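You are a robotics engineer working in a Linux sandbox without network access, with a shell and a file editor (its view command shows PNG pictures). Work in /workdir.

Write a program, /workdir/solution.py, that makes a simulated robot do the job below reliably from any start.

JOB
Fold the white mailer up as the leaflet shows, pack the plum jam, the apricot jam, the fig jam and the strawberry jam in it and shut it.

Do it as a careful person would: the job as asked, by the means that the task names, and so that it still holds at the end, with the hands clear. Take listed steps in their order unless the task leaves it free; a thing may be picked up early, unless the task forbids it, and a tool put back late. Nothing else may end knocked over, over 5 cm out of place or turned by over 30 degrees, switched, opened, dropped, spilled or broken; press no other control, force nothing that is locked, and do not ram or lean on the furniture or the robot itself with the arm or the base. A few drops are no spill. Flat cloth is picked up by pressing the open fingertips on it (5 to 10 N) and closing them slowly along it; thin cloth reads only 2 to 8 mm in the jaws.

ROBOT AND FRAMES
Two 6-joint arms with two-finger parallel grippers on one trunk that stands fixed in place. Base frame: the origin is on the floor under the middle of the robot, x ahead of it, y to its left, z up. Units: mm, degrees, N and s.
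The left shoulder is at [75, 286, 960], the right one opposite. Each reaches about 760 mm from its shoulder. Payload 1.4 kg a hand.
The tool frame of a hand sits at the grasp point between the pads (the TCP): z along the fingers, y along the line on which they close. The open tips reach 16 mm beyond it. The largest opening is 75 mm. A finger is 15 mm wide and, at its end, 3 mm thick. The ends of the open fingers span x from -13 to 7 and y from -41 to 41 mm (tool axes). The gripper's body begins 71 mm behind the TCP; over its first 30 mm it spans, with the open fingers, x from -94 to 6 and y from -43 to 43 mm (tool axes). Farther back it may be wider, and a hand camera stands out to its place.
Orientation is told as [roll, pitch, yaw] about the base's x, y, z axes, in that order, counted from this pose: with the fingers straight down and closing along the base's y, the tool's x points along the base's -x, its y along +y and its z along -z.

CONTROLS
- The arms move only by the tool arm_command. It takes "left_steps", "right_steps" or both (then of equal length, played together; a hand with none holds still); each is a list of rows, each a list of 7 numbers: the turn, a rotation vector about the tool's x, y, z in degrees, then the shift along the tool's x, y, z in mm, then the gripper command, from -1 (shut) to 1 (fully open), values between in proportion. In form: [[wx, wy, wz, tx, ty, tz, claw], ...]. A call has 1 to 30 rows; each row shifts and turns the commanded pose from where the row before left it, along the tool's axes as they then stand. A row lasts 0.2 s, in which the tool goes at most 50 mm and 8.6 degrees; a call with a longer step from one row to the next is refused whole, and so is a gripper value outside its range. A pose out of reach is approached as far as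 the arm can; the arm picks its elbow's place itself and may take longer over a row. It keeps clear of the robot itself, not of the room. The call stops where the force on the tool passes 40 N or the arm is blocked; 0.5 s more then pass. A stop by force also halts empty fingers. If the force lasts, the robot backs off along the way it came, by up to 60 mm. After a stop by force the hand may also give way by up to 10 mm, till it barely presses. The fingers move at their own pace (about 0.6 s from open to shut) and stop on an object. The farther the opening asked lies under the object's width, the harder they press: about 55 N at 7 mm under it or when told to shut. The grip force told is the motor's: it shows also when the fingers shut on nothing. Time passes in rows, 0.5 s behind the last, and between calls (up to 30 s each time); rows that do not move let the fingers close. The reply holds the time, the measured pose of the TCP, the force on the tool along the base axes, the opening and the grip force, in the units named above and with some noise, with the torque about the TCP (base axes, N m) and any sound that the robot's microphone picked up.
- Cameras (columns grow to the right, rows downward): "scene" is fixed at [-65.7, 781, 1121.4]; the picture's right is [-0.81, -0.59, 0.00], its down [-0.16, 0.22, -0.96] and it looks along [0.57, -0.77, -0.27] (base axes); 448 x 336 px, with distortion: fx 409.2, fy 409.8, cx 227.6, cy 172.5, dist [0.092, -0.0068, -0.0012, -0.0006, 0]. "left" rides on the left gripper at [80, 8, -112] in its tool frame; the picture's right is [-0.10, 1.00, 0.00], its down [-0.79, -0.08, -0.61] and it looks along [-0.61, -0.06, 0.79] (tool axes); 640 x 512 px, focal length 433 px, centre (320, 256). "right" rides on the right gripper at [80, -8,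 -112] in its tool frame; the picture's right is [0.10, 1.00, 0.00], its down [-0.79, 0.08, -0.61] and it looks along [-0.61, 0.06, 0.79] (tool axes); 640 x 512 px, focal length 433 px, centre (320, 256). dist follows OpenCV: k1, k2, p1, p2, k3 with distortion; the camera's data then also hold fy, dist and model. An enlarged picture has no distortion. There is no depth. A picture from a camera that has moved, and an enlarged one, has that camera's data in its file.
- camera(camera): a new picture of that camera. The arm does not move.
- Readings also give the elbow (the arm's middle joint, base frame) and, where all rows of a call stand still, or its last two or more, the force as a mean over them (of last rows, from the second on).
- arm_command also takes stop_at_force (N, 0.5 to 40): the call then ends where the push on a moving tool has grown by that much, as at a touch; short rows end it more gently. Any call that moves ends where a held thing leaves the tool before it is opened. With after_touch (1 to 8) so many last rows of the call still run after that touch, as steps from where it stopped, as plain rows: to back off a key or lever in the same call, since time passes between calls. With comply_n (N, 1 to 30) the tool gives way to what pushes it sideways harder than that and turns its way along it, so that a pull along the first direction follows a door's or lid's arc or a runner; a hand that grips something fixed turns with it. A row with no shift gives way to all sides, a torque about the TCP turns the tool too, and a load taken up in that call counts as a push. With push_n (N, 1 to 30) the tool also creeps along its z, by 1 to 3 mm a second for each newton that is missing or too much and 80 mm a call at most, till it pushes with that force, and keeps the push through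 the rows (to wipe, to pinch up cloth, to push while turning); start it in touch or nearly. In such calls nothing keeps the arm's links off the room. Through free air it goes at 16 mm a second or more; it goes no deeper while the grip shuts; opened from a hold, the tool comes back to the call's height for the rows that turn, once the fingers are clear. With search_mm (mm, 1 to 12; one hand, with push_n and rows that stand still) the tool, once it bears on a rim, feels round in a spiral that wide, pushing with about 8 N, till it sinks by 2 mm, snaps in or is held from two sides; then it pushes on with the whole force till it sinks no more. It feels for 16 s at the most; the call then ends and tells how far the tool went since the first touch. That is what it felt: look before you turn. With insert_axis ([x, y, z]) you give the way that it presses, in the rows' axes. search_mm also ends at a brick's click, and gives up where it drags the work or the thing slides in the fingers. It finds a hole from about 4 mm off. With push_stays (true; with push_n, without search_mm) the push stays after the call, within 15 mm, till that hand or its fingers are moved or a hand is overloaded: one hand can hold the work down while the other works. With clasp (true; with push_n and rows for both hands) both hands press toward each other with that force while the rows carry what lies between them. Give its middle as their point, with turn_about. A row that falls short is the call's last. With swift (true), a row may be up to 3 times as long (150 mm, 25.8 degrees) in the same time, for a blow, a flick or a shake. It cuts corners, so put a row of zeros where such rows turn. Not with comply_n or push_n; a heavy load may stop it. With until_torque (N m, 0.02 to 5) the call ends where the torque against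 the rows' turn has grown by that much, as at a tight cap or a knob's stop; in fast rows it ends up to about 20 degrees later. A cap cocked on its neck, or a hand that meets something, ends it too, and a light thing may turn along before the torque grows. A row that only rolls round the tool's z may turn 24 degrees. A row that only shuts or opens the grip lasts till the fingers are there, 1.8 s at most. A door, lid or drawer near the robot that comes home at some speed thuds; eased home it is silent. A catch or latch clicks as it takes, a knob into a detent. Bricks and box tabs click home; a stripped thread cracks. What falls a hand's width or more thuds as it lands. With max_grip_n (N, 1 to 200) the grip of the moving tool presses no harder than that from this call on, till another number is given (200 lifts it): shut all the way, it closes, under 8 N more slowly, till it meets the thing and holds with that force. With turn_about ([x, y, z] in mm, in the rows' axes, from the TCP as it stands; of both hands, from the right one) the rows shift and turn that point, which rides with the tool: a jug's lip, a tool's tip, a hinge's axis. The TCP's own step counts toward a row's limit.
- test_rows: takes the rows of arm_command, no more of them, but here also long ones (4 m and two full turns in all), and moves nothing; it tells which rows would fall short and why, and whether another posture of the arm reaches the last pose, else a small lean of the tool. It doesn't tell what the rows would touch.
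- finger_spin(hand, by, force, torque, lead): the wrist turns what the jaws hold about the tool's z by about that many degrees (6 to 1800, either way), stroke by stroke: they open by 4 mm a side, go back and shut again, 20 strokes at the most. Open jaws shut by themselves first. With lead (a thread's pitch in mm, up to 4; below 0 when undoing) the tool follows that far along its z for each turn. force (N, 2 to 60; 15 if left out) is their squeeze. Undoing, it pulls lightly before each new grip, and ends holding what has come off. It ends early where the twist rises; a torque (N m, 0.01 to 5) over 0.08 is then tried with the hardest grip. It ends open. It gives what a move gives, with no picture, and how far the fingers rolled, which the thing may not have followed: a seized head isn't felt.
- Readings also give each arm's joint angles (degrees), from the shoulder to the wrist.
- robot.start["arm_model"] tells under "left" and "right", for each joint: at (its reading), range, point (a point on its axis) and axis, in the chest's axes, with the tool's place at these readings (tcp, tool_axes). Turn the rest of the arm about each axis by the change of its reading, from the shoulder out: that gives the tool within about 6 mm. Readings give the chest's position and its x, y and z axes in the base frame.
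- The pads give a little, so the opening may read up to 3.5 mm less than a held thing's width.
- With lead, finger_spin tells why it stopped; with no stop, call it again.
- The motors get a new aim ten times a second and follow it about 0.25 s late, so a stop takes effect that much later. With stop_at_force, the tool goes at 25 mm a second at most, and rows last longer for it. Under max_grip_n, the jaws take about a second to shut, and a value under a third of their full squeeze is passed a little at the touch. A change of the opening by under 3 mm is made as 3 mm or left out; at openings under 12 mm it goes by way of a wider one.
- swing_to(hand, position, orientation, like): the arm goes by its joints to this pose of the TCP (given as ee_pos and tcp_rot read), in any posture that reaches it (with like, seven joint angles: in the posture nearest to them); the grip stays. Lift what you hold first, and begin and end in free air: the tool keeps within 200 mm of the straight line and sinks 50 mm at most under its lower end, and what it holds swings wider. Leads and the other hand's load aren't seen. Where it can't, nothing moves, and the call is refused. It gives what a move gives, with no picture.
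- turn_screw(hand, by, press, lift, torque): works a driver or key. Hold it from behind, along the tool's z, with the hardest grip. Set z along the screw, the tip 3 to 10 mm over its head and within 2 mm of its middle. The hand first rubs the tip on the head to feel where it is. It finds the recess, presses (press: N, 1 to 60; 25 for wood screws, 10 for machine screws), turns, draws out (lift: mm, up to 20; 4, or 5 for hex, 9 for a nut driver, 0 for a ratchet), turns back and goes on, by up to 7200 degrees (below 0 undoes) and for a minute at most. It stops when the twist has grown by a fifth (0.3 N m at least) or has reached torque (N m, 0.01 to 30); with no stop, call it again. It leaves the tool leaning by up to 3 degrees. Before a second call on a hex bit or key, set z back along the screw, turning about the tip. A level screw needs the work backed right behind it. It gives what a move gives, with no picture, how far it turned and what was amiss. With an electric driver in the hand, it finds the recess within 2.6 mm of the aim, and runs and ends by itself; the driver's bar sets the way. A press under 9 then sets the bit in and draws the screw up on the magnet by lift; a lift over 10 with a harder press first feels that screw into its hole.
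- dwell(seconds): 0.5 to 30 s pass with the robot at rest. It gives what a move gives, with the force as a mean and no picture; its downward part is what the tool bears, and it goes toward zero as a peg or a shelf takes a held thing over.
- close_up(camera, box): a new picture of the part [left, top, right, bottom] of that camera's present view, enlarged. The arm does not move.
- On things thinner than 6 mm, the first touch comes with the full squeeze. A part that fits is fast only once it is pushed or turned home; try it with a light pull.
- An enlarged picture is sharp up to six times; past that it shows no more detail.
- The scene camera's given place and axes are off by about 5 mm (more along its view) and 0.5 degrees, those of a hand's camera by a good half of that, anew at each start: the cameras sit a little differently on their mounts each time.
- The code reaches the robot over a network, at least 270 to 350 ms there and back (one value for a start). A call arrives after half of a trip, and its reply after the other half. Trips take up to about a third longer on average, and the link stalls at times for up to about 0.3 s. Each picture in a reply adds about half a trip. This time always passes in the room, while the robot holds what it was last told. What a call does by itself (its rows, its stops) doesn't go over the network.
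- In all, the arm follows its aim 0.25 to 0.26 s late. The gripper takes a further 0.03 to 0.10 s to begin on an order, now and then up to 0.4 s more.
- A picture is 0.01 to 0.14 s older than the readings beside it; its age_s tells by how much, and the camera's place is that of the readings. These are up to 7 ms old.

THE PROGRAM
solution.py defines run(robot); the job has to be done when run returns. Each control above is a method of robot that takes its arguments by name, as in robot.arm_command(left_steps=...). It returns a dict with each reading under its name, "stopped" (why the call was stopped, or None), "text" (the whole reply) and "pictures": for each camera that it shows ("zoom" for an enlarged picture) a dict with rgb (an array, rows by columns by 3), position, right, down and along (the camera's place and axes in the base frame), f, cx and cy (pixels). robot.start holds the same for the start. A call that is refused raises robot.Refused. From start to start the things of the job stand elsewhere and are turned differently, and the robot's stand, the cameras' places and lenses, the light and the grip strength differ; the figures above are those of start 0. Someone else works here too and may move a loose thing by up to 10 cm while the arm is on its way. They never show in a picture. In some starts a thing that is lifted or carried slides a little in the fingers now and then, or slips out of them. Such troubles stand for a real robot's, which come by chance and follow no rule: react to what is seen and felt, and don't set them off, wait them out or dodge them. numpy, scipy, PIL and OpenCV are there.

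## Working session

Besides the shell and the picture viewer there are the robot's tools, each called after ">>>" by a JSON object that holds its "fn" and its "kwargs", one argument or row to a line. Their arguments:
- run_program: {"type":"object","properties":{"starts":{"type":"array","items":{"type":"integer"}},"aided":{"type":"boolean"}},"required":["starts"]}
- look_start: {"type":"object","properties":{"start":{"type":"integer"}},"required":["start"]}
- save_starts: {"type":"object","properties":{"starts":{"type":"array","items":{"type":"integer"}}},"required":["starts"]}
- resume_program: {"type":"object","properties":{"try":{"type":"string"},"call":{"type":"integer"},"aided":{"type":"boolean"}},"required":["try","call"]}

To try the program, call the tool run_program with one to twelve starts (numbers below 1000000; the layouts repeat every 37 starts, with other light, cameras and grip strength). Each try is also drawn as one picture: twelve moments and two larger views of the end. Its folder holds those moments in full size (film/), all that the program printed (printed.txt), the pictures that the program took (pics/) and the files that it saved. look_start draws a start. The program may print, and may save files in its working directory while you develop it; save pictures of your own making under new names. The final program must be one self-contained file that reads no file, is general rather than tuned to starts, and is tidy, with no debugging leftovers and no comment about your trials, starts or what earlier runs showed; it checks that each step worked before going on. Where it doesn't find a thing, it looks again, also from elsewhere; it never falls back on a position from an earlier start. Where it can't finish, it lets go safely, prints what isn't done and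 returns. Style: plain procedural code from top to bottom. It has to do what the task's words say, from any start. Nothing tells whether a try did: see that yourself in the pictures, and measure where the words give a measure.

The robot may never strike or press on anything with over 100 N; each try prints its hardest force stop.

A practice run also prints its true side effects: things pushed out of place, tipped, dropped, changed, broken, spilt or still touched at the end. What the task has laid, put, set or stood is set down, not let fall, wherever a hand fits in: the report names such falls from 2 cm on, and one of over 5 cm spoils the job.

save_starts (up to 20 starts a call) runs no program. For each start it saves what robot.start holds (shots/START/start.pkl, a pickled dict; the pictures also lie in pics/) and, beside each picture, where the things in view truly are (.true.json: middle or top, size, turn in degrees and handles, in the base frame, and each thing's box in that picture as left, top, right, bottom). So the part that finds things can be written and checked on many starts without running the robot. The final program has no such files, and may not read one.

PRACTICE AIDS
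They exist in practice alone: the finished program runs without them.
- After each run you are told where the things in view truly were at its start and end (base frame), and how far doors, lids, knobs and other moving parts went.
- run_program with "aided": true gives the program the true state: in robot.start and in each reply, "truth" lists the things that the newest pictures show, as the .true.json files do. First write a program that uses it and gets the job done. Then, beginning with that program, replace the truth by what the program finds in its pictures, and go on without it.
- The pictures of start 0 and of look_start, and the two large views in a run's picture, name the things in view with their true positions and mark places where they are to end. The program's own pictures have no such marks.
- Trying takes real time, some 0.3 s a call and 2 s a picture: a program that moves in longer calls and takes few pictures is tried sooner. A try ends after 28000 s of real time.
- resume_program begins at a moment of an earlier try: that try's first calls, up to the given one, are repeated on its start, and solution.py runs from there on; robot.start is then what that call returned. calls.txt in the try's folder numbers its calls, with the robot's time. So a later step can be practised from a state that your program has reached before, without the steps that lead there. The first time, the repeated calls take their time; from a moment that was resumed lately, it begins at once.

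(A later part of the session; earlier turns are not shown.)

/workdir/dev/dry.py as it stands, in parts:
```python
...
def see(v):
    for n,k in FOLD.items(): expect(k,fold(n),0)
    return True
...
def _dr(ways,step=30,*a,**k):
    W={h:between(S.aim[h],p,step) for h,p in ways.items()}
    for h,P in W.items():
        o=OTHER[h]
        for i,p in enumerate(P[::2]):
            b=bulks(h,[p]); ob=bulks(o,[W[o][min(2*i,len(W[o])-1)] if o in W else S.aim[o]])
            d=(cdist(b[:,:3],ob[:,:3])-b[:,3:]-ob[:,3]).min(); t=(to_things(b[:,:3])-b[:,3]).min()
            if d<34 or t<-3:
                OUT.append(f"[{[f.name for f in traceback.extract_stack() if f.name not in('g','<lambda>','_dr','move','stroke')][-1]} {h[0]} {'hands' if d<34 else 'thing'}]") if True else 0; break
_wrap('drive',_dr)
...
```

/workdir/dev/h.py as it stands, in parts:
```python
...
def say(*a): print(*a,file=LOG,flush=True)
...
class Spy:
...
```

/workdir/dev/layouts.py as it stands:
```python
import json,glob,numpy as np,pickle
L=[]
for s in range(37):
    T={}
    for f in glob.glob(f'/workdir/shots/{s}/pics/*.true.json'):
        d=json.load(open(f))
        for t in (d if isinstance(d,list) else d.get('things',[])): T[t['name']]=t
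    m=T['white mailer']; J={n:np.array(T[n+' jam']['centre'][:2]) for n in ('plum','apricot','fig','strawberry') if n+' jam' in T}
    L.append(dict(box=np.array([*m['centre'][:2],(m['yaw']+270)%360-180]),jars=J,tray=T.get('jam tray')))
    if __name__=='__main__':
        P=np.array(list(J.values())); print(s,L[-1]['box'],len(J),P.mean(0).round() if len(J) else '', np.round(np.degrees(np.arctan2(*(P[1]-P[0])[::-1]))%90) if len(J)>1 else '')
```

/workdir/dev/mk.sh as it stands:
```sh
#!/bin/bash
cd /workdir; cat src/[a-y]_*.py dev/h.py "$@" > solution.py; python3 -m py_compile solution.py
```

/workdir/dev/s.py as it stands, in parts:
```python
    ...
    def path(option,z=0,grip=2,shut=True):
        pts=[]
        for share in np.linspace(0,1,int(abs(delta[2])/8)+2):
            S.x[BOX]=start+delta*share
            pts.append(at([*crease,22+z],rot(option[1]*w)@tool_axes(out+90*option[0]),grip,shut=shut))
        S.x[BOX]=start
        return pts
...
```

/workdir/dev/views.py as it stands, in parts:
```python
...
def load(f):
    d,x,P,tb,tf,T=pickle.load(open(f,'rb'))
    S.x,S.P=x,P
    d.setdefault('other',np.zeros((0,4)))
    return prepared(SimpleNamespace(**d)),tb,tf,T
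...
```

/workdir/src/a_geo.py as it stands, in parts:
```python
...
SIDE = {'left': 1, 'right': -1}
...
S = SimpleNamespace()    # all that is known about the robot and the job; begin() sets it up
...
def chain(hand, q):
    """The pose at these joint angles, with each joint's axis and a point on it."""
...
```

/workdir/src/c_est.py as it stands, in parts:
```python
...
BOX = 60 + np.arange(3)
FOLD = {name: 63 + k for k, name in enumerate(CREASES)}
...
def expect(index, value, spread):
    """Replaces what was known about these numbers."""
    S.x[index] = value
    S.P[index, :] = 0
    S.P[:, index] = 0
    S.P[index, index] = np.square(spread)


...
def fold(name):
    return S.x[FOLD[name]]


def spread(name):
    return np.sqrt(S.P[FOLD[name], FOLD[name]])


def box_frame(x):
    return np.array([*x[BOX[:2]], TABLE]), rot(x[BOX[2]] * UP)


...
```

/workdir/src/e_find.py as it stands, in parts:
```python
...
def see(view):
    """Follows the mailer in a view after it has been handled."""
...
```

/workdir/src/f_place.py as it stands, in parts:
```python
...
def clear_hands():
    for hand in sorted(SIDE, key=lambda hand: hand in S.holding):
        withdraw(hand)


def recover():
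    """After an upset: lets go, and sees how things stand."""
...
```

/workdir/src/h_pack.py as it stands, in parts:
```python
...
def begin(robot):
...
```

```bash
cd /workdir; cat > dev/eartest2.py <<'E'
import sys,re; sys.path.insert(0,'/workdir/dev')
from views import *
from multiprocessing import Pool
I=pickle.load(open('/workdir/dev/index.pkl','rb'))
def one(f):
    v,tb,tf,T=load(f); S.locked=set(); s=SIDE[v.hand]; out=[]
    p,R=chain(v.hand,v.q)[:2]; u=((p-box_frame(S.x)[0])@box_frame(S.x)[1])
    if u[2]<150 or fold('back')<70: return []
    if not see(v): return []
    x,P=S.x.copy(),S.P.copy()
    for e in [(w+' ear',s) for w in('front','back')]:
        S.x,S.P=x.copy(),P.copy()
        if fold(e)>0: continue
        expect(FOLD[e],80,50); r=see(v); out.append((f,e,r,fold(e),spread(e),tf.get(e)))
    return out
fs=[f for f,d in I.items() if d['step'] in('fold_ear','hold_down','grip_wall','latch') and int(f.split('/')[3][:3])>=89]
with Pool(2) as p: R=sum(p.map(one,fs),[])
import collections; C=collections.Counter()
for f,e,r,a,s,t in R:
    k='doubt' if s>5 or not r else 'in' if a>84 else 'out'; C[k]+=1
    if k=='in' or k=='out' and a>0: print(f[14:],e,round(a),round(s),t)
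print(C)
E
time python3 dev/eartest2.py
```

```text
Counter({'out': 72, 'doubt': 70})
real	4m45.196s
user	8m52.932s
sys	0m10.607s
```

```bash
cd /workdir; dev/mk.sh; (python3 dev/dry.py $(seq 0 2 36) > /tmp/dry_a.txt 2>&1 &) ; timeout 560 python3 dev/dry.py $(seq 1 2 35) > /tmp/dry_b.txt 2>&1; cat /tmp/dry_a.txt /tmp/dry_b.txt | sort -n | cut -c1-230
```

```text
0 e236 f681 t1042 cpu13 >365,195,12 >360,185,62 >390,160,22 >390,195,0 RECOVER
Stopped because the right side wall is not locked. Not done: folding the mailer up, packing the jars, shutting the lid.
Stopped because the right side wall is not locked. Not done: folding the mailer up, packing the jars, shutting the lid.
Stopped because the right side wall is not locked. Not done: folding the mailer up, packing the jars, shutting the lid.
Stopped because the right side wall is not locked. Not done: folding the mailer up, packing the jars, shutting the lid.
Stopped because the right side wall is not locked. Not done: folding the mailer up, packing the jars, shutting the lid.
Stopped because the right side wall is not locked. Not done: folding the mailer up, packing the jars, shutting the lid.
Stopped because the right side wall is not locked. Not done: folding the mailer up, packing the jars, shutting the lid.
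Stopped because the right side wall is not locked. Not done: folding the mailer up, packing the jars, shutting the lid.
Stopped because the right side wall is not locked. Not done: folding the mailer up, packing the jars, shutting the lid.
Stopped because the right side wall is not locked. Not done: folding the mailer up, packing the jars, shutting the lid.
Stopped because the right side wall is not locked. Not done: folding the mailer up, packing the jars, shutting the lid.
Stopped because the right side wall is not locked. Not done: folding the mailer up, packing the jars, shutting the lid.
Stopped because the right side wall is not locked. Not done: folding the mailer up, packing the jars, shutting the lid.
Stopped because the right side wall is not locked. Not done: folding the mailer up, packing the jars, shutting the lid.
Stopped because the right side wall is not locked. Not done: folding the mailer up, packing the jars, shutting the lid.
Stopped because the right side wall is not locked. Not done: folding the mailer up, packing the jars, shutting the lid.
Stopped because the right side wall is not locked. Not done: folding the mailer up, packing the jars, shutting the lid.
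Stopped because the right side wall is not locked. Not done: folding the mailer up, packing the jars, shutting the lid.
Stopped because the right side wall is not locked. Not done: folding the mailer up, packing the jars, shutting the lid.
Stopped because the right side wall is not locked. Not done: folding the mailer up, packing the jars, shutting the lid.
Stopped because the right side wall is not locked. Not done: folding the mailer up, packing the jars, shutting the lid.
Stopped because the right side wall is not locked. Not done: folding the mailer up, packing the jars, shutting the lid.
Stopped because the right side wall is not locked. Not done: folding the mailer up, packing the jars, shutting the lid.
Stopped because the right side wall is not locked. Not done: folding the mailer up, packing the jars, shutting the lid.
Stopped because the right side wall is not locked. Not done: folding the mailer up, packing the jars, shutting the lid.
Stopped because the right side wall is not locked. Not done: folding the mailer up, packing the jars, shutting the lid.
Stopped because the right side wall is not locked. Not done: folding the mailer up, packing the jars, shutting the lid.
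Stopped because the right side wall is not locked. Not done: folding the mailer up, packing the jars, shutting the lid.
Stopped because the right side wall is not locked. Not done: folding the mailer up, packing the jars, shutting the lid.
Stopped because the right side wall is not locked. Not done: folding the mailer up, packing the jars, shutting the lid.
Stopped because the right side wall is not locked. Not done: folding the mailer up, packing the jars, shutting the lid.
Stopped because the right side wall is not locked. Not done: folding the mailer up, packing the jars, shutting the lid.
Stopped because the right side wall is not locked. Not done: folding the mailer up, packing the jars, shutting the lid.
Stopped because the right side wall is not locked. Not done: folding the mailer up, packing the jars, shutting the lid.
Stopped because the right side wall is not locked. Not done: folding the mailer up, packing the jars, shutting the lid.
Stopped because the right side wall is not locked. Not done: folding the mailer up, packing the jars, shutting the lid.
Stopped because the right side wall is not locked. Not done: folding the mailer up, packing the jars, shutting the lid.
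1 e186 f631 t1043 cpu15 >335,195,20 >360,185,62 >375,180,22 >390,195,0 RECOVER
2 e286 f768 t1046 cpu13 >350,215,12 >360,185,62 >390,160,22 >390,195,0 RECOVER
3 e286 f769 t1057 cpu13 >365,195,12 >350,215,5 >360,185,62 >390,160,22 >390,195,0 RECOVER
4 e336 f781 t1072 cpu13 >381,195,12 >381,235,-18 >385,200,8 >381,185,62 >390,160,22 >390,195,0 RECOVER
5 e286 f766 t1048 cpu21 >350,235,12 >360,185,62 >390,200,22 >330,255,0 RECOVER
6 e286 f758 t1044 cpu13 fold_fl:4 >365,195,12 >360,185,62 >390,160,22 >390,195,0 RECOVER
7 e236 f687 t1050 cpu79 >335,215,4 >360,205,55 >330,200,7 >315,255,0 RECOVER
8 e336 f791 t1073 cpu16 >s381,195 >381,235,-18 >385,200,8 >381,185,62 >390,160,22 >390,195,0 RECOVER
9 e286 f787 t1049 cpu17 >365,195,12 >360,185,62 >390,180,22 >375,195,-7 RECOVER
10 e236 f720 t1047 cpu10 >350,215,12 >360,185,62 >390,160,22 >390,195,0 RECOVER
11 e286 f743 t1050 cpu21 >350,215,12 >360,185,62 >375,200,15 >375,215,-8 RECOVER
12 e186 f645 t1046 cpu12 >350,215,19 >360,185,62 >390,160,22 >390,195,0 RECOVER
13 e336 f781 t1053 cpu12 fold_fl:3 >381,195,12 >385,200,8 >381,185,62 >390,160,22 >390,195,0 RECOVER
14 e186 f654 t1046 cpu8 >350,215,12 >360,185,62 >390,160,22 >390,195,0 RECOVER
15 e236 f752 t1046 cpu10 >350,215,12 >360,185,62 >390,160,22 >390,195,0 RECOVER
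16 e336 f781 t1072 cpu12 >s381,195 >381,235,-18 >385,200,8 >381,185,62 >390,160,22 >390,195,0 RECOVER
17 e336 f781 t1061 cpu18 >381,235,-18 >385,200,8 >381,185,62 >390,180,22 >390,215,-7 RECOVER
18 e186 f631 t1044 cpu13 >335,195,20 >360,185,62 >375,180,22 >390,195,0 RECOVER
19 e236 f681 t1066 cpu13 >365,195,12 >350,215,5 >360,185,62 >390,160,22 >375,215,0 RECOVER
20 e336 f781 t1056 cpu14 >381,235,-18 >385,200,8 >381,185,62 >390,160,22 >390,195,0 RECOVER
21 e336 f781 t1081 cpu19 >381,195,12 >381,195,12 >385,200,8 >381,185,62 >390,160,22 >390,215,0 RECOVER
22 e336 f781 t1071 cpu17 >381,195,12 >381,235,-18 >385,200,8 >381,185,62 >390,160,22 >390,195,0 RECOVER
23 e286 f731 t1045 cpu14 >350,215,12 >360,185,62 >390,160,22 >390,195,0 RECOVER
24 e236 f681 t1031 cpu13 >360,185,62 >390,160,22 >390,195,0 RECOVER
25 e236 f695 t1035 cpu15 >360,185,62 >390,160,22 >390,195,0 RECOVER
26 e236 f681 t1044 cpu13 >365,195,12 >360,185,62 >390,160,22 >390,195,0 RECOVER
27 e336 f781 t1092 cpu46 >381,235,-18 >385,260,30 >381,205,69 >405,240,30 [_safe r thing] PUSH-21 >390,215,-15 RECOVER
28 e336 f781 t1057 cpu14 >381,235,-18 >385,200,8 >381,185,62 >390,160,22 >390,195,0 RECOVER
29 e286 f731 t1051 cpu16 >350,215,12 >360,185,62 >390,160,22 >375,195,0 RECOVER
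30 e336 f797 t1077 cpu18 >381,195,12 >381,235,-18 >385,200,8 >381,185,62 >390,160,22 >390,215,0 RECOVER
31 e336 f781 t1055 cpu18 >381,235,-18 >385,200,8 >381,185,62 >390,200,22 >390,195,0 RECOVER
32 e336 f781 t1087 cpu15 >s381,195 >381,195,12 >381,235,-18 >385,200,8 >381,185,62 >390,160,22 >390,195,0 RECOVER
33 e286 f773 t1045 cpu14 >365,195,12 >360,185,62 >390,160,22 >390,195,0 RECOVER
34 e286 f731 t1053 cpu16 >350,215,12 >360,185,62 >390,160,22 >390,195,-8 RECOVER
35 e286 f731 t1047 cpu15 >350,215,12 >360,185,62 >390,160,22 >375,195,0 RECOVER
36 e286 f747 t1049 cpu14 >350,215,12 >360,185,62 >390,160,22 >390,195,0 RECOVER
```

```bash
cd /workdir; python3 - <<'E'
s=open('dev/dry.py').read()
s=s.replace("    for n,k in FOLD.items(): expect(k,fold(n),0)","    for n,k in FOLD.items(): expect(k,92 if 'ear' in n[0] and fold(n)==80 else fold(n),0)")
open('dev/dry.py','w').write(s)
E
(python3 dev/dry.py $(seq 0 2 36) > /tmp/dry_a.txt 2>&1 &) ; timeout 570 python3 dev/dry.py $(seq 1 2 35) > /tmp/dry_b.txt 2>&1; cat /tmp/dry_a.txt /tmp/dry_b.txt | sort -n | sed 's/>360,185,62//; s/>390,160,22//; s/>390,195,0//' | cut -c1-230
```

```text
0 e236 f681 t949 cpu14 >365,195,12    >400,100,52 lid:10
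1 e186 f631 t962 cpu14 >335,195,20  >375,180,22  >400,100,52 lid:10
2 e286 f768 t942 cpu11 >350,215,12    >400,100,52 lid:10
3 e286 f769 t953 cpu16 >365,195,12 >350,215,5    >400,100,52 lid:10
4 e336 f781 t969 cpu16 >381,195,12 >381,235,-18 >385,200,8 >381,185,62   >441,100,52 lid:9
5 e286 f766 t956 cpu19 >350,235,12  >390,200,22 >330,255,0 >390,150,10 >400,100,52 lid:10
6 e286 f758 t943 cpu14 fold_fl:4 >365,195,12    >400,100,52 lid:10
7 e236 f687 t952 cpu54 >335,215,4 >360,205,55 >330,200,7 >315,255,0 >390,150,10 >370,140,52 lid:10
8 e336 f791 t981 cpu14 >s381,195 >381,235,-18 >385,200,8 >381,185,62   >441,100,52 lid:9
9 e286 f787 t936 cpu17 >365,195,12  >390,180,22 >375,195,-7 >400,100,52 lid:10
10 e236 f720 t942 cpu11 >350,215,12    [_safe r thing] >400,100,52 lid:10
11 e286 f743 t951 cpu20 >350,215,12  >375,200,15 >375,215,-8 >390,150,10 >400,120,52 lid:10
12 e186 f645 t960 cpu13 >350,215,19    >400,100,52 lid:10
13 e336 f781 t950 cpu15 fold_fl:3 >381,195,12 >385,200,8 >381,185,62   >441,100,52 lid:9
14 e186 f654 t959 cpu15 >350,215,12    >400,100,52 lid:10
15 e236 f752 t943 cpu15 >350,215,12    >400,100,52 lid:10
16 e336 f781 t971 cpu18 >s381,195 >381,235,-18 >385,200,8 >381,185,62   >441,100,52 lid:9
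17 e336 f781 t968 cpu22 >381,235,-18 >385,200,8 >381,185,62 >390,180,22 >390,215,-7 >390,150,10 >441,100,52 lid:9
18 e186 f631 t950 cpu11 >335,195,20  >375,180,22  >400,100,52 lid:10
19 e236 f681 t958 cpu15 >365,195,12 >350,215,5   >375,215,0 >400,100,52 lid:10
20 e336 f781 t954 cpu16 >381,235,-18 >385,200,8 >381,185,62   >441,100,52 lid:9
21 e336 f781 t971 cpu16 >381,195,12 >381,195,12 >385,200,8 >381,185,62  >390,215,0 [_safe r thing] >441,100,52 lid:9
22 e336 f781 t967 cpu18 >381,195,12 >381,235,-18 >385,200,8 >381,185,62   >441,100,52 lid:9
23 e286 f731 t946 cpu11 >350,215,12    >400,100,52 lid:10
24 e236 f681 t933 cpu14    >400,100,52 lid:10
25 e236 f695 t927 cpu12    >400,100,52 lid:10
26 e236 f681 t954 cpu13 >365,195,12    >400,100,52 lid:10
27 e336 f781 t1017 cpu58 >381,235,-18 >385,260,30 >381,205,69 >405,240,30 [_safe r thing] PUSH-21 >390,215,-15 [_safe r thing] roll_or:4 >390,150,10 >441,160,37 >441,140,59 lid:10
28 e336 f781 t954 cpu14 >381,235,-18 >385,200,8 >381,185,62   >441,100,52 lid:9
29 e286 f731 t943 cpu11 >350,215,12   >375,195,0 >400,100,52 lid:10
30 e336 f797 t967 cpu18 >381,195,12 >381,235,-18 >385,200,8 >381,185,62  >390,215,0 >441,100,52 lid:9
31 e336 f781 t947 cpu13 >381,235,-18 >385,200,8 >381,185,62 >390,200,22  >441,100,52 lid:9
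32 e336 f781 t987 cpu15 >s381,195 >381,195,12 >381,235,-18 >385,200,8 >381,185,62   >441,100,52 lid:9
33 e286 f773 t943 cpu9 >365,195,12    >400,100,52 lid:10
34 e286 f731 t956 cpu18 >350,215,12   >390,195,-8 >390,150,10 >400,100,52 lid:10
35 e286 f731 t940 cpu10 >350,215,12   >375,195,0 >400,100,52 lid:10
36 e286 f747 t950 cpu14 >350,215,12    >400,100,52 lid:10
```

```bash
cd /workdir; sed -i "s/'_dr','move','stroke')/'_dr','move','stroke','_safe')/; s/else 'thing'}\]/else f'thing{t:.0f}'}]/" dev/dry.py; python3 dev/dry.py 10 21 27 2>&1 | cut -c1-260
```

```text
10 e236 f720 t942 cpu14 >350,215,12 >360,185,62 >390,160,22 >390,195,0 [fold_ear r thing-4] >400,100,52 lid:10
21 e336 f781 t971 cpu15 >381,195,12 >381,195,12 >385,200,8 >381,185,62 >390,160,22 >390,215,0 [fold_ear r thing-4] >441,100,52 lid:9
27 e336 f781 t1017 cpu46 >381,235,-18 >385,260,30 >381,205,69 >405,240,30 [push_tray r thing-9] PUSH-21 >390,215,-15 [fold_ear r thing-3] roll_or:4 >390,150,10 >441,160,37 >441,140,59 lid:10
```

```bash
cd /workdir; sed -n 96,106p runs/103_start231/calls.txt; cat > dev/j2.py <<'E'

def run(robot):
    begin(Spy(robot))
    expect(BOX,(345,190,12),(30,30,10))
    expect(FOLD['wing',1],90,5); expect(FOLD['wing',-1],80,30)
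    S.edge=236
    say('joints',S.reading['left_joint angles'],S.reading['left_ee_pos'])
    try:
        clear_hands()
        say('joints',S.reading['left_joint angles'],S.reading['left_ee_pos'])
        recover()
        say('joints',S.reading['left_joint angles'],S.reading['left_ee_pos'],S.x[BOX],fold(('wing',-1)))
    except Exception: say('   !! ERROR',traceback.format_exc()[-600:])
E
dev/mk.sh dev/j2.py
```

```text
96 258.9 s arm_command
97 259.3 s camera
98 263.8 s arm_command
99 267.5 s arm_command
100 269.4 s arm_command
101 275.7 s arm_command
102 276.8 s arm_command
103 277.9 s arm_command
```

>>> {"fn": "resume_program", "kwargs": {
  "try": "103_start231",
  "call": 102,
  "aided": true
}}

```text
start 231: the program ran to its end; ended at 284 s after 3 calls; force stops 0; side effects: none; picture: runs/107_start231/film.png
truly, at the start (base frame, mm): white mailer middle [473.0, 316.0, 771.0], turned -74.0 degrees; plum jam middle [544.0, -131.0, 799.0], turned 47.0 degrees; white mailer inside top [477.0, 317.0, 773.0], turned -74.0 degrees; apricot jam middle [609.0, -85.0, 799.0], turned 23.0 degrees; fig jam middle [564.0, -20.0, 799.0], turned 47.0 degrees; strawberry jam middle [498.0, -65.0, 799.0], turned 23.0 degrees; white mailer right front ear middle [420.0, 185.0, 771.0], turned to -0.0 degrees (shut 90.0, open 0.0); white mailer front wall middle [388.0, 291.0, 771.0], turned to 0.0 degrees (shut 90.0, open 0.0); white mailer right outer wall middle [507.0, 201.0, 771.0], turned to -0.0 degrees (shut 90.0, open 0.0); white mailer right wall top middle [517.0, 167.0, 771.0], turned to -0.0 degrees (shut 90.0, open 0.0); white mailer left front ear middle [358.0, 397.0, 771.0], turned to -0.0 degrees (shut 90.0, open 0.0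); white mailer right inner wall middle [526.0, 134.0, 771.0], turned to 0.0 degrees (shut 90.0, open 0.0); white mailer left outer wall middle [439.0, 431.0, 771.0], turned to -0.0 degrees (shut 90.0, open 0.0); white mailer right back ear middle [588.0, 235.0, 771.0], turned to -0.0 degrees (shut 90.0, open 0.0); white mailer back wall middle [559.0, 341.0, 771.0], turned to -0.0 degrees (shut 90.0, open 0.0); white mailer left wall top middle [430.0, 464.0, 771.0], turned to -0.0 degrees (shut 90.0, open 0.0)
truly, at the end (base frame, mm): white mailer middle [390.0, 199.0, 772.0], turned -81.0 degrees; plum jam middle [544.0, -131.0, 799.0], turned 47.0 degrees; white mailer inside top [394.0, 199.0, 773.0], turned -81.0 degrees; apricot jam middle [609.0, -85.0, 799.0], turned 23.0 degrees; fig jam middle [564.0, -20.0, 799.0], turned 47.0 degrees; strawberry jam middle [498.0, -65.0, 799.0], turned 23.0 degrees; white mailer front wall middle [302.0, 185.0, 772.0], turned to 0.1 degrees (shut 90.0, open 0.0); white mailer left front ear middle [286.0, 294.0, 772.0], turned to 0.1 degrees (shut 90.0, open 0.0); white mailer left outer wall middle [372.0, 317.0, 772.0], turned to -0.1 degrees (shut 90.0, open 0.0); white mailer left wall top middle [366.0, 352.0, 771.0], turned to 0.0 degrees (shut 90.0, open 0.0); white mailer right front ear middle [321.0, 76.0, 772.0], turned to 0.7 degrees (shut 90.0, open 0.0); white mailer left inner wall middle [361.0, 386.0, 771.0], turned to 0.0 degrees (shut 90.0, open 0.0); white mailer back wall middle [478.0, 212.0, 772.0], turned to 0.1 degrees (shut 90.0, open 0.0); white mailer left back ear middle [460.0, 321.0, 772.0], turned to 0.5 degrees (shut 90.0, open 0.0); white mailer right outer wall middle [409.0, 80.0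, 772.0], turned to 0.2 degrees (shut 90.0, open 0.0); white mailer right wall top middle [414.0, 46.0, 772.0], turned to 0.3 degrees (shut 90.0, open 0.0)
truly, parts that move: white mailer right front ear turns from 90 (shut) to 0 (open) degrees: -0 at the start, -0 to 0.7 on the way, 0.7 at the end; white mailer front wall turns from 90 (shut) to 0 (open) degrees: 0 at the start, 0 to 0.1 on the way, 0.1 at the end; white mailer right outer wall turns from 90 (shut) to 0 (open) degrees: -0 at the start, -0 to 0.2 on the way, 0.2 at the end; white mailer right wall top turns from 90 (shut) to 0 (open) degrees: -0 at the start, -0 to 0.3 on the way, 0.3 at the end; white mailer left front ear turns from 90 (shut) to 0 (open) degrees: -0 at the start, -0 to 0.1 on the way, 0.1 at the end; white mailer right inner wall turns from 90 (shut) to 0 (open) degrees: 0 at the start, 0 to 0.2 on the way, 0.2 at the end; white mailer left outer wall turns from 90 (shut) to 0 (open) degrees: -0 at the start, -0.1 to -0 on the way, -0.1 at the end; white mailer right back ear turns from 90 (shut) to 0 (open) degrees: -0 at the start, -0 to 0.1 on the way, 0.1 at the end
```

```bash
cd /workdir; cat runs/107_start231/log.txt | cut -c1-250; cat runs/107_start231/printed.txt; tail -5 runs/107_start231/calls.txt; cat runs/105*/log.txt runs/106*/log.txt 2>/dev/null | cut -c1-250 | head -20; cat runs/105*/printed.txt runs/106*/printed.txt | cut -c1-300 | head -20
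```

```text
joints [17.9, 68.7, 0.0, 1.1, 88.6, 92.2, 1.7] [559.1, 143.9, 957.5]
joints [18.0, 37.8, 0.0, 37.9, 83.0, 92.2, 1.9] [490.5, 165.7, 1047.6]
== 1 t278 recover [345. 190.  12.]
  fit 3 l [0.15, 0.9]  moved [-45.   7.  -8.] off [-18.  -7.   1.] wL=90~5/80? wR=2~2/1?
joints [17.5, -10.4, 0.0, 123.1, 52.5, 90.0, 0.2] [289.3, 227.4, 936.9] [372.1 191.6  10.1] 1.789324778504863
101 275.7 s arm_command
102 276.8 s arm_command
103 278.2 s swing_to
104 283.2 s arm_command
105 283.6 s camera
clock: 269.4
left_ee_pos: [562.6, 243.6, 810.3]
left_tcp_rot: [50.8, -18.5, -5.0]
left_contact_force: [-0.6, 1.2, -0.6]
left_mean force: [-0.61, 0.74, -1.35]
left_ft_torque: [-0.01, 0.06, -0.03]
left_finger_gap: 46.2
left_finger_force: 0.2
left_joint angles: [20.3, 87.8, 0.0, 9.6, 83.7, 143.1, 24.7]
left_elbow: [325.9, 201.0, 970.0]
right_ee_pos: [292.2, -480.5, 980.0]
right_tcp_rot: [-0.5, -2.5, -10.2]
right_contact_force: [0.7, -0.1, -0.3]
right_mean force: [0.31, -0.05, -0.01]
right_ft_torque: [0.06, 0.01, 0.02]
right_finger_gap: 75.0
right_finger_force: 0.0
right_joint angles: [-34.6, 11.2, 0.0, 92.0, 74.4, 89.5, -24.4]
right_elbow: [119.2, -339.9, 1219.0]
left joints allow a turn about the tool's z of: [0.0, 0.0]
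```

```bash
cd /workdir; dev/mk.sh; cp -r src dev/src_108
```

```text
(no output)
```

>>> {"fn": "run_program", "kwargs": {
  "starts": [234,235,236,237,238,239,240,241,242,243,244,245],
  "aided": true
}}

```text
start 234: the program ran to its end; ended at 1313 s after 502 calls; force stops 0; side effects: none; picture: runs/108_start234/film.png
truly, at the start (base frame, mm): white mailer middle [330.0, 122.0, 771.0], turned -102.0 degrees; plum jam middle [461.0, -255.0, 799.0], turned -137.0 degrees; white mailer inside top [334.0, 121.0, 773.0], turned -102.0 degrees; apricot jam middle [392.0, -297.0, 799.0], turned -161.0 degrees; fig jam middle [434.0, -365.0, 799.0], turned -137.0 degrees; strawberry jam middle [502.0, -324.0, 799.0], turned -161.0 degrees; white mailer right outer wall middle [304.0, 5.0, 771.0], turned to -0.0 degrees (shut 90.0, open 0.0); white mailer right wall top middle [297.0, -29.0, 771.0], turned to 0.0 degrees (shut 90.0, open 0.0); white mailer right front ear middle [221.0, 33.0, 771.0], turned to -0.0 degrees (shut 90.0, open 0.0); white mailer right inner wall middle [290.0, -63.0, 771.0], turned to 0.0 degrees (shut 90.0, open 0.0); white mailer right back ear middle [392.0, -5.0, 771.0], turned to 0.0 degrees (shut 90.0, open 0.0); white mailer front wall middle [244.0, 141.0, 771.0], turned to 0.0 degrees (shut 90.0, open 0.0); white mailer back wall middle [417.0, 103.0, 771.0], turned to -0.0 degrees (shut 90.0, open 0.0); white mailer right lid wing middle [482.0, -14.0, 771.0], turned to 0.0 degrees (shut 90.0, open 0.0); white mailer left front ear middle [268.0, 249.0, 771.0], turned to -0.0 degrees (shut 90.0, open 0.0); white mailer lid middle [503.0, 84.0, 771.0], turned to 0.0 degrees (shut 90.0, open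 0.0)
truly, at the end (base frame, mm): white mailer left wall top middle [337.0, 160.0, 835.0], turned to 88.3 degrees (shut 90.0, open 0.0); white mailer left lid wing middle [343.0, 155.0, 809.0], turned to 89.1 degrees (shut 90.0, open 0.0); white mailer lid middle [403.0, 106.0, 832.0], turned to 91.5 degrees (shut 90.0, open 0.0); white mailer left outer wall middle [334.0, 162.0, 803.0], turned to 89.6 degrees (shut 90.0, open 0.0); white mailer back wall middle [439.0, 149.0, 803.0], turned to 90.9 degrees (shut 90.0, open 0.0); white mailer tuck flap middle [367.0, 63.0, 802.0], turned to 88.1 degrees (shut 90.0, open 0.0); white mailer front wall middle [365.0, 61.0, 803.0], turned to 89.3 degrees (shut 90.0, open 0.0); white mailer right wall top middle [468.0, 51.0, 835.0], turned to 84.5 degrees (shut 90.0, open 0.0); white mailer right inner wall middle [465.0, 53.0, 804.0], turned to 94.8 degrees (shut 90.0, open 0.0); white mailer right outer wall middle [470.0, 49.0, 803.0], turned to 89.6 degrees (shut 90.0, open 0.0); jam tray middle [447.0, -310.0, 776.0], turned -149.0 degrees; mailer leaflet middle [747.0, 8.0, 903.0], turned -107.0 degrees
truly, parts that move: white mailer right outer wall turns from 90 (shut) to 0 (open) degrees: -0 at the start, -0.1 to 90.4 on the way, 89.6 at the end; white mailer right wall top turns from 90 (shut) to 0 (open) degrees: 0 at the start, -0.1 to 90.3 on the way, 84.5 at the end; white mailer right front ear turns from 90 (shut) to 0 (open) degrees: -0 at the start, -52.6 to 166.8 on the way, 89.5 at the end; white mailer right inner wall turns from 90 (shut) to 0 (open) degrees: 0 at the start, 0 to 122.9 on the way, 94.8 at the end; white mailer right back ear turns from 90 (shut) to 0 (open) degrees: 0 at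 the start, -39.9 to 172 on the way, 89.5 at the end; white mailer front wall turns from 90 (shut) to 0 (open) degrees: 0 at the start, 0 to 155.9 on the way, 89.3 at the end; white mailer back wall turns from 90 (shut) to 0 (open) degrees: -0 at the start, -0.1 to 160.7 on the way, 90.9 at the end; white mailer right lid wing turns from 90 (shut) to 0 (open) degrees: 0 at the start, 0 to 165.6 on the way, 91.3 at the end

start 235: the program ran to its end; ended at 1298 s after 475 calls; force stops 0; side effects: none; picture: runs/108_start235/film.png
truly, at the start (base frame, mm): white mailer middle [476.0, 174.0, 771.0], turned -118.0 degrees; plum jam middle [539.0, -139.0, 799.0], turned -120.0 degrees; white mailer inside top [480.0, 173.0, 773.0], turned -118.0 degrees; apricot jam middle [486.0, -198.0, 799.0], turned -144.0 degrees; fig jam middle [545.0, -252.0, 799.0], turned -120.0 degrees; strawberry jam middle [599.0, -193.0, 799.0], turned -144.0 degrees; white mailer right front ear middle [347.0, 118.0, 771.0], turned to -0.0 degrees (shut 90.0, open 0.0); white mailer right wall top middle [403.0, 38.0, 771.0], turned to 0.0 degrees (shut 90.0, open 0.0); white mailer right inner wall middle [387.0, 8.0, 771.0], turned to 0.0 degrees (shut 90.0, open 0.0); white mailer right outer wall middle [419.0, 69.0, 771.0], turned to -0.0 degrees (shut 90.0, open 0.0); white mailer front wall middle [398.0, 216.0, 771.0], turned to 0.0 degrees (shut 90.0, open 0.0); white mailer right back ear middle [501.0, 36.0, 771.0], turned to 0.0 degrees (shut 90.0, open 0.0); white mailer left front ear middle [451.0, 313.0, 771.0], turned to -0.0 degrees (shut 90.0, open 0.0); white mailer back wall middle [555.0, 132.0, 771.0], turned to -0.0 degrees (shut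 90.0, open 0.0); white mailer left outer wall middle [533.0, 280.0, 771.0], turned to -0.0 degrees (shut 90.0, open 0.0); white mailer right lid wing middle [585.0, 3.0, 771.0], turned to 0.0 degrees (shut 90.0, open 0.0)
truly, at the end (base frame, mm): white mailer left wall top middle [381.0, 142.0, 835.0], turned to 88.3 degrees (shut 90.0, open 0.0); white mailer left lid wing middle [388.0, 138.0, 809.0], turned to 89.1 degrees (shut 90.0, open 0.0); white mailer lid middle [445.0, 85.0, 832.0], turned to 91.5 degrees (shut 90.0, open 0.0); white mailer left outer wall middle [379.0, 145.0, 803.0], turned to 89.6 degrees (shut 90.0, open 0.0); white mailer back wall middle [483.0, 127.0, 803.0], turned to 90.9 degrees (shut 90.0, open 0.0); white mailer tuck flap middle [407.0, 44.0, 802.0], turned to 88.1 degrees (shut 90.0, open 0.0); white mailer front wall middle [405.0, 42.0, 803.0], turned to 89.3 degrees (shut 90.0, open 0.0); white mailer right wall top middle [507.0, 27.0, 835.0], turned to 85.7 degrees (shut 90.0, open 0.0); white mailer right inner wall middle [504.0, 30.0, 804.0], turned to 93.7 degrees (shut 90.0, open 0.0); white mailer right outer wall middle [510.0, 25.0, 803.0], turned to 89.6 degrees (shut 90.0, open 0.0); jam tray middle [542.0, -196.0, 776.0], turned -132.0 degrees
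truly, parts that move: white mailer right front ear turns from 90 (shut) to 0 (open) degrees: -0 at the start, -60.8 to 167.9 on the way, 89.5 at the end; white mailer right wall top turns from 90 (shut) to 0 (open) degrees: 0 at the start, 0 to 90.5 on the way, 85.7 at the end; white mailer right inner wall turns from 90 (shut) to 0 (open) degrees: 0 at the start, 0 to 121.3 on the way, 93.7 at the end; white mailer right outer wall turns from 90 (shut) to 0 (open) degrees: -0 at the start, -0.1 to 90.4 on the way, 89.6 at the end; white mailer front wall turns from 90 (shut) to 0 (open) degrees: 0 at the start, 0 to 158.3 on the way, 89.3 at the end; white mailer right back ear turns from 90 (shut) to 0 (open) degrees: 0 at the start, -40.4 to 172 on the way, 89.5 at the end; white mailer left front ear turns from 90 (shut) to 0 (open) degrees: -0 at the start, -60.8 to 163 on the way, 89.5 at the end; white mailer back wall turns from 90 (shut) to 0 (open) degrees: -0 at the start, -0.2 to 160.8 on the way, 90.9 at the end

start 236: the program ran to its end; ended at 1322 s after 511 calls; force stops 0; side effects: none; picture: runs/108_start236/film.png
truly, at the start (base frame, mm): white mailer middle [347.0, 128.0, 771.0], turned -115.0 degrees; plum jam middle [478.0, -237.0, 799.0], turned -161.0 degrees; white mailer inside top [351.0, 127.0, 773.0], turned -115.0 degrees; apricot jam middle [399.0, -246.0, 799.0], turned 175.0 degrees; fig jam middle [408.0, -326.0, 799.0], turned -161.0 degrees; strawberry jam middle [487.0, -317.0, 799.0], turned 175.0 degrees; white mailer right outer wall middle [297.0, 19.0, 771.0], turned to -0.0 degrees (shut 90.0, open 0.0); white mailer right wall top middle [282.0, -12.0, 771.0], turned to 0.0 degrees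 (shut 90.0, open 0.0); white mailer right inner wall middle [268.0, -44.0, 771.0], turned to 0.0 degrees (shut 90.0, open 0.0); white mailer right front ear middle [221.0, 64.0, 771.0], turned to -0.0 degrees (shut 90.0, open 0.0); white mailer right back ear middle [381.0, -9.0, 771.0], turned to 0.0 degrees (shut 90.0, open 0.0); white mailer front wall middle [266.0, 165.0, 771.0], turned to 0.0 degrees (shut 90.0, open 0.0); white mailer back wall middle [428.0, 91.0, 771.0], turned to -0.0 degrees (shut 90.0, open 0.0); white mailer right lid wing middle [466.0, -36.0, 771.0], turned to 0.0 degrees (shut 90.0, open 0.0); white mailer lid middle [507.0, 55.0, 771.0], turned to -0.0 degrees (shut 90.0, open 0.0); white mailer left front ear middle [313.0, 265.0, 771.0], turned to -0.0 degrees (shut 90.0, open 0.0)
truly, at the end (base frame, mm): white mailer left wall top middle [342.0, 163.0, 835.0], turned to 88.8 degrees (shut 90.0, open 0.0); white mailer left lid wing middle [349.0, 159.0, 809.0], turned to 89.1 degrees (shut 90.0, open 0.0); white mailer lid middle [410.0, 112.0, 832.0], turned to 91.5 degrees (shut 90.0, open 0.0); white mailer left outer wall middle [340.0, 165.0, 803.0], turned to 89.6 degrees (shut 90.0, open 0.0); white mailer back wall middle [445.0, 157.0, 803.0], turned to 90.9 degrees (shut 90.0, open 0.0); white mailer tuck flap middle [377.0, 68.0, 802.0], turned to 88.1 degrees (shut 90.0, open 0.0); white mailer front wall middle [375.0, 65.0, 803.0], turned to 89.3 degrees (shut 90.0, open 0.0); white mailer right wall top middle [478.0, 60.0, 835.0], turned to 84.2 degrees (shut 90.0, open 0.0); white mailer right inner wall middle [475.0, 62.0, 804.0], turned to 95.1 degrees (shut 90.0, open 0.0); white mailer right outer wall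 middle [480.0, 58.0, 803.0], turned to 89.6 degrees (shut 90.0, open 0.0); jam tray middle [443.0, -281.0, 776.0], turned -173.0 degrees; mailer leaflet middle [764.0, 126.0, 903.0], turned -77.0 degrees
truly, parts that move: white mailer right outer wall turns from 90 (shut) to 0 (open) degrees: -0 at the start, -0.1 to 90.4 on the way, 89.6 at the end; white mailer right wall top turns from 90 (shut) to 0 (open) degrees: 0 at the start, -0.2 to 90.2 on the way, 84.2 at the end; white mailer right inner wall turns from 90 (shut) to 0 (open) degrees: 0 at the start, 0 to 130.8 on the way, 95.1 at the end; white mailer right front ear turns from 90 (shut) to 0 (open) degrees: -0 at the start, -46.9 to 166.6 on the way, 89.5 at the end; white mailer right back ear turns from 90 (shut) to 0 (open) degrees: 0 at the start, -40.5 to 172 on the way, 89.5 at the end; white mailer front wall turns from 90 (shut) to 0 (open) degrees: 0 at the start, 0 to 154.1 on the way, 89.3 at the end; white mailer back wall turns from 90 (shut) to 0 (open) degrees: -0 at the start, -0.1 to 160.9 on the way, 90.9 at the end; white mailer right lid wing turns from 90 (shut) to 0 (open) degrees: 0 at the start, 0 to 168 on the way, 92 at the end

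start 237: the program ran to its end; ended at 1310 s after 489 calls; force stops 1, the hardest at 43 N; side effects: none; picture: runs/108_start237/film.png
truly, at the start (base frame, mm): white mailer middle [438.0, 281.0, 771.0], turned -87.0 degrees; plum jam middle [379.0, -209.0, 799.0], turned -25.0 degrees; white mailer inside top [442.0, 281.0, 773.0], turned -87.0 degrees; apricot jam middle [444.0, -256.0, 799.0], turned -49.0 degrees; fig jam middle [491.0, -192.0, 799.0], turned -25.0 degrees; strawberry jam middle [427.0, -144.0, 799.0], turned -49.0 degrees; white mailer right front ear middle [357.0, 166.0, 771.0], turned to -0.0 degrees (shut 90.0, open 0.0); white mailer right wall top middle [447.0, 127.0, 771.0], turned to 0.0 degrees (shut 90.0, open 0.0); white mailer right inner wall middle [449.0, 92.0, 771.0], turned to 0.0 degrees (shut 90.0, open 0.0); white mailer right outer wall middle [445.0, 161.0, 771.0], turned to -0.0 degrees (shut 90.0, open 0.0); white mailer front wall middle [349.0, 276.0, 771.0], turned to 0.0 degrees (shut 90.0, open 0.0); jam tray middle [435.0, -200.0, 776.0], turned -37.0 degrees; white mailer right back ear middle [532.0, 176.0, 771.0], turned to -0.0 degrees (shut 90.0, open 0.0); white mailer left front ear middle [343.0, 386.0, 771.0], turned to -0.0 degrees (shut 90.0, open 0.0); white mailer back wall middle [527.0, 287.0, 771.0], turned to -0.0 degrees (shut 90.0, open 0.0); white mailer left outer wall middle [430.0, 401.0, 771.0], turned to -0.0 degrees (shut 90.0, open 0.0)
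truly, at the end (base frame, mm): white mailer left wall top middle [345.0, 150.0, 835.0], turned to 88.4 degrees (shut 90.0, open 0.0); white mailer left lid wing middle [351.0, 145.0, 809.0], turned to 89.1 degrees (shut 90.0, open 0.0); white mailer lid middle [409.0, 94.0, 832.0], turned to 91.5 degrees (shut 90.0, open 0.0); white mailer left outer wall middle [342.0, 152.0, 803.0], turned to 89.6 degrees (shut 90.0, open 0.0); white mailer back wall middle [446.0, 136.0, 803.0], turned to 90.9 degrees (shut 90.0, open 0.0); white mailer tuck flap middle [373.0, 52.0, 802.0], turned to 88.1 degrees (shut 90.0, open 0.0); white mailer front wall middle [371.0, 50.0, 803.0], turned to 89.3 degrees (shut 90.0, open 0.0); white mailer right wall top middle [473.0, 37.0, 835.0], turned to 84.7 degrees (shut 90.0, open 0.0); white mailer right inner wall middle [470.0, 40.0, 804.0], turned to 94.6 degrees (shut 90.0, open 0.0); white mailer right outer wall middle [475.0, 35.0, 803.0], turned to 89.6 degrees (shut 90.0, open 0.0); jam tray middle [435.0, -200.0, 776.0], turned -37.0 degrees
truly, parts that move: white mailer right front ear turns from 90 (shut) to 0 (open) degrees: -0 at the start, -54.9 to 167.1 on the way, 89.5 at the end; white mailer right wall top turns from 90 (shut) to 0 (open) degrees: 0 at the start, -0.1 to 90.2 on the way, 84.7 at the end; white mailer right inner wall turns from 90 (shut) to 0 (open) degrees: 0 at the start, 0 to 121.5 on the way, 94.6 at the end; white mailer right outer wall turns from 90 (shut) to 0 (open) degrees: -0 at the start, -0.1 to 90.6 on the way, 89.6 at the end; white mailer front wall turns from 90 (shut) to 0 (open) degrees: 0 at the start, 0 to 156.5 on the way, 89.3 at the end; white mailer right back ear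 turns from 90 (shut) to 0 (open) degrees: -0 at the start, -40.8 to 171.9 on the way, 89.5 at the end; white mailer left front ear turns from 90 (shut) to 0 (open) degrees: -0 at the start, -54.9 to 165.4 on the way, 89.5 at the end; white mailer back wall turns from 90 (shut) to 0 (open) degrees: -0 at the start, -0.1 to 161 on the way, 90.9 at the end

start 238: the program ran to its end; ended at 1363 s after 499 calls; force stops 0; side effects: none; picture: runs/108_start238/film.png
truly, at the start (base frame, mm): white mailer middle [446.0, 113.0, 771.0], turned -78.0 degrees; plum jam middle [574.0, -175.0, 799.0], turned -173.0 degrees; white mailer inside top [450.0, 114.0, 773.0], turned -78.0 degrees; apricot jam middle [494.0, -168.0, 799.0], turned 163.0 degrees; fig jam middle [488.0, -248.0, 799.0], turned -173.0 degrees; strawberry jam middle [568.0, -254.0, 799.0], turned 163.0 degrees; white mailer front wall middle [359.0, 95.0, 771.0], turned to 0.0 degrees (shut 90.0, open 0.0); white mailer right front ear middle [382.0, -13.0, 771.0], turned to -0.0 degrees (shut 90.0, open 0.0); white mailer left front ear middle [338.0, 203.0, 771.0], turned to -0.0 degrees (shut 90.0, open 0.0); white mailer right outer wall middle [470.0, -5.0, 771.0], turned to -0.0 degrees (shut 90.0, open 0.0); white mailer left outer wall middle [421.0, 230.0, 771.0], turned to -0.0 degrees (shut 90.0, open 0.0); white mailer right wall top middle [477.0, -39.0, 771.0], turned to 0.0 degrees (shut 90.0, open 0.0); white mailer left wall top middle [414.0, 265.0, 771.0], turned to 0.0 degrees (shut 90.0, open 0.0); white mailer right inner wall middle [484.0, -72.0, 771.0], turned to 0.0 degrees (shut 90.0, open 0.0); white mailer back wall middle [533.0, 131.0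, 771.0], turned to -0.0 degrees (shut 90.0, open 0.0); white mailer left inner wall middle [407.0, 298.0, 771.0], turned to 0.0 degrees (shut 90.0, open 0.0)
truly, at the end (base frame, mm): white mailer left wall top middle [382.0, 138.0, 835.0], turned to 89.0 degrees (shut 90.0, open 0.0); white mailer left lid wing middle [389.0, 134.0, 809.0], turned to 89.1 degrees (shut 90.0, open 0.0); white mailer lid middle [447.0, 83.0, 832.0], turned to 91.5 degrees (shut 90.0, open 0.0); white mailer left outer wall middle [380.0, 140.0, 803.0], turned to 89.6 degrees (shut 90.0, open 0.0); white mailer back wall middle [484.0, 126.0, 803.0], turned to 90.9 degrees (shut 90.0, open 0.0); white mailer tuck flap middle [411.0, 41.0, 802.0], turned to 88.1 degrees (shut 90.0, open 0.0); white mailer front wall middle [409.0, 39.0, 803.0], turned to 89.3 degrees (shut 90.0, open 0.0); white mailer right wall top middle [512.0, 28.0, 835.0], turned to 86.2 degrees (shut 90.0, open 0.0); white mailer right inner wall middle [509.0, 30.0, 804.0], turned to 93.1 degrees (shut 90.0, open 0.0); white mailer right outer wall middle [514.0, 25.0, 803.0], turned to 89.6 degrees (shut 90.0, open 0.0); jam tray middle [531.0, -211.0, 776.0], turned 175.0 degrees
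truly, parts that move: white mailer front wall turns from 90 (shut) to 0 (open) degrees: 0 at the start, 0 to 155.5 on the way, 89.3 at the end; white mailer right front ear turns from 90 (shut) to 0 (open) degrees: -0 at the start, -51.7 to 167.7 on the way, 89.5 at the end; white mailer left front ear turns from 90 (shut) to 0 (open) degrees: -0 at the start, -51.7 to 161.9 on the way, 89.5 at the end; white mailer right outer wall turns from 90 (shut) to 0 (open) degrees: -0 at the start, -0.1 to 90.4 on the way, 89.6 at the end; white mailer left outer wall turns from 90 (shut) to 0 (open) degrees: -0 at the start, -0.7 to 90.3 on the way, 89.6 at the end; white mailer right wall top turns from 90 (shut) to 0 (open) degrees: 0 at the start, -0.1 to 90.5 on the way, 86.2 at the end; white mailer left wall top turns from 90 (shut) to 0 (open) degrees: 0 at the start, -0.5 to 98.2 on the way, 89 at the end; white mailer right inner wall turns from 90 (shut) to 0 (open) degrees: 0 at the start, 0 to 119.9 on the way, 93.1 at the end

start 239: the program ran to its end; ended at 1337 s after 490 calls; force stops 0; side effects: none; picture: runs/108_start239/film.png
truly, at the start (base frame, mm): white mailer middle [425.0, 202.0, 771.0], turned -82.0 degrees; plum jam middle [466.0, -99.0, 799.0], turned -120.0 degrees; white mailer inside top [429.0, 203.0, 773.0], turned -82.0 degrees; apricot jam middle [413.0, -159.0, 799.0], turned -144.0 degrees; fig jam middle [472.0, -212.0, 799.0], turned -120.0 degrees; strawberry jam middle [526.0, -152.0, 799.0], turned -144.0 degrees; white mailer front wall middle [338.0, 190.0, 771.0], turned to -0.0 degrees (shut 90.0, open 0.0); white mailer right front ear middle [354.0, 81.0, 771.0], turned to -0.0 degrees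 (shut 90.0, open 0.0); white mailer right outer wall middle [442.0, 83.0, 771.0], turned to -0.0 degrees (shut 90.0, open 0.0); white mailer left front ear middle [323.0, 300.0, 771.0], turned to -0.0 degrees (shut 90.0, open 0.0); white mailer right wall top middle [447.0, 49.0, 771.0], turned to 0.0 degrees (shut 90.0, open 0.0); white mailer right inner wall middle [451.0, 15.0, 771.0], turned to 0.0 degrees (shut 90.0, open 0.0); white mailer left outer wall middle [409.0, 321.0, 771.0], turned to -0.0 degrees (shut 90.0, open 0.0); white mailer back wall middle [514.0, 215.0, 771.0], turned to -0.0 degrees (shut 90.0, open 0.0); white mailer right back ear middle [527.0, 105.0, 771.0], turned to 0.0 degrees (shut 90.0, open 0.0); white mailer left wall top middle [404.0, 356.0, 771.0], turned to 0.0 degrees (shut 90.0, open 0.0)
truly, at the end (base frame, mm): white mailer left wall top middle [378.0, 161.0, 835.0], turned to 88.8 degrees (shut 90.0, open 0.0); white mailer left lid wing middle [385.0, 157.0, 809.0], turned to 89.1 degrees (shut 90.0, open 0.0); white mailer left outer wall middle [375.0, 163.0, 803.0], turned to 89.6 degrees (shut 90.0, open 0.0); white mailer lid middle [445.0, 108.0, 832.0], turned to 91.5 degrees (shut 90.0, open 0.0); white mailer back wall middle [480.0, 153.0, 803.0], turned to 90.9 degrees (shut 90.0, open 0.0); white mailer tuck flap middle [411.0, 65.0, 802.0], turned to 88.1 degrees (shut 90.0, open 0.0); white mailer front wall middle [409.0, 62.0, 803.0], turned to 89.3 degrees (shut 90.0, open 0.0); white mailer right wall top middle [512.0, 55.0, 835.0], turned to 85.3 degrees (shut 90.0, open 0.0); white mailer right inner wall middle [509.0, 58.0, 804.0], turned to 94.0 degrees (shut 90.0, open 0.0); white mailer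 right outer wall middle [514.0, 53.0, 803.0], turned to 89.6 degrees (shut 90.0, open 0.0); jam tray middle [469.0, -156.0, 776.0], turned -132.0 degrees
truly, parts that move: white mailer front wall turns from 90 (shut) to 0 (open) degrees: -0 at the start, -0 to 157.3 on the way, 89.3 at the end; white mailer right front ear turns from 90 (shut) to 0 (open) degrees: -0 at the start, -58.1 to 166.1 on the way, 89.5 at the end; white mailer right outer wall turns from 90 (shut) to 0 (open) degrees: -0 at the start, -0.2 to 90.4 on the way, 89.6 at the end; white mailer left front ear turns from 90 (shut) to 0 (open) degrees: -0 at the start, -58.1 to 166.8 on the way, 89.5 at the end; white mailer right wall top turns from 90 (shut) to 0 (open) degrees: 0 at the start, -0.4 to 89.9 on the way, 85.3 at the end; white mailer right inner wall turns from 90 (shut) to 0 (open) degrees: 0 at the start, 0 to 133.6 on the way, 94 at the end; white mailer left outer wall turns from 90 (shut) to 0 (open) degrees: -0 at the start, -1.7 to 89.9 on the way, 89.6 at the end; white mailer back wall turns from 90 (shut) to 0 (open) degrees: -0 at the start, -0.2 to 160.7 on the way, 90.9 at the end

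start 240: the program ran to its end; ended at 1522 s after 567 calls; force stops 1, the hardest at 43 N; side effects: none; picture: runs/108_start240/film.png
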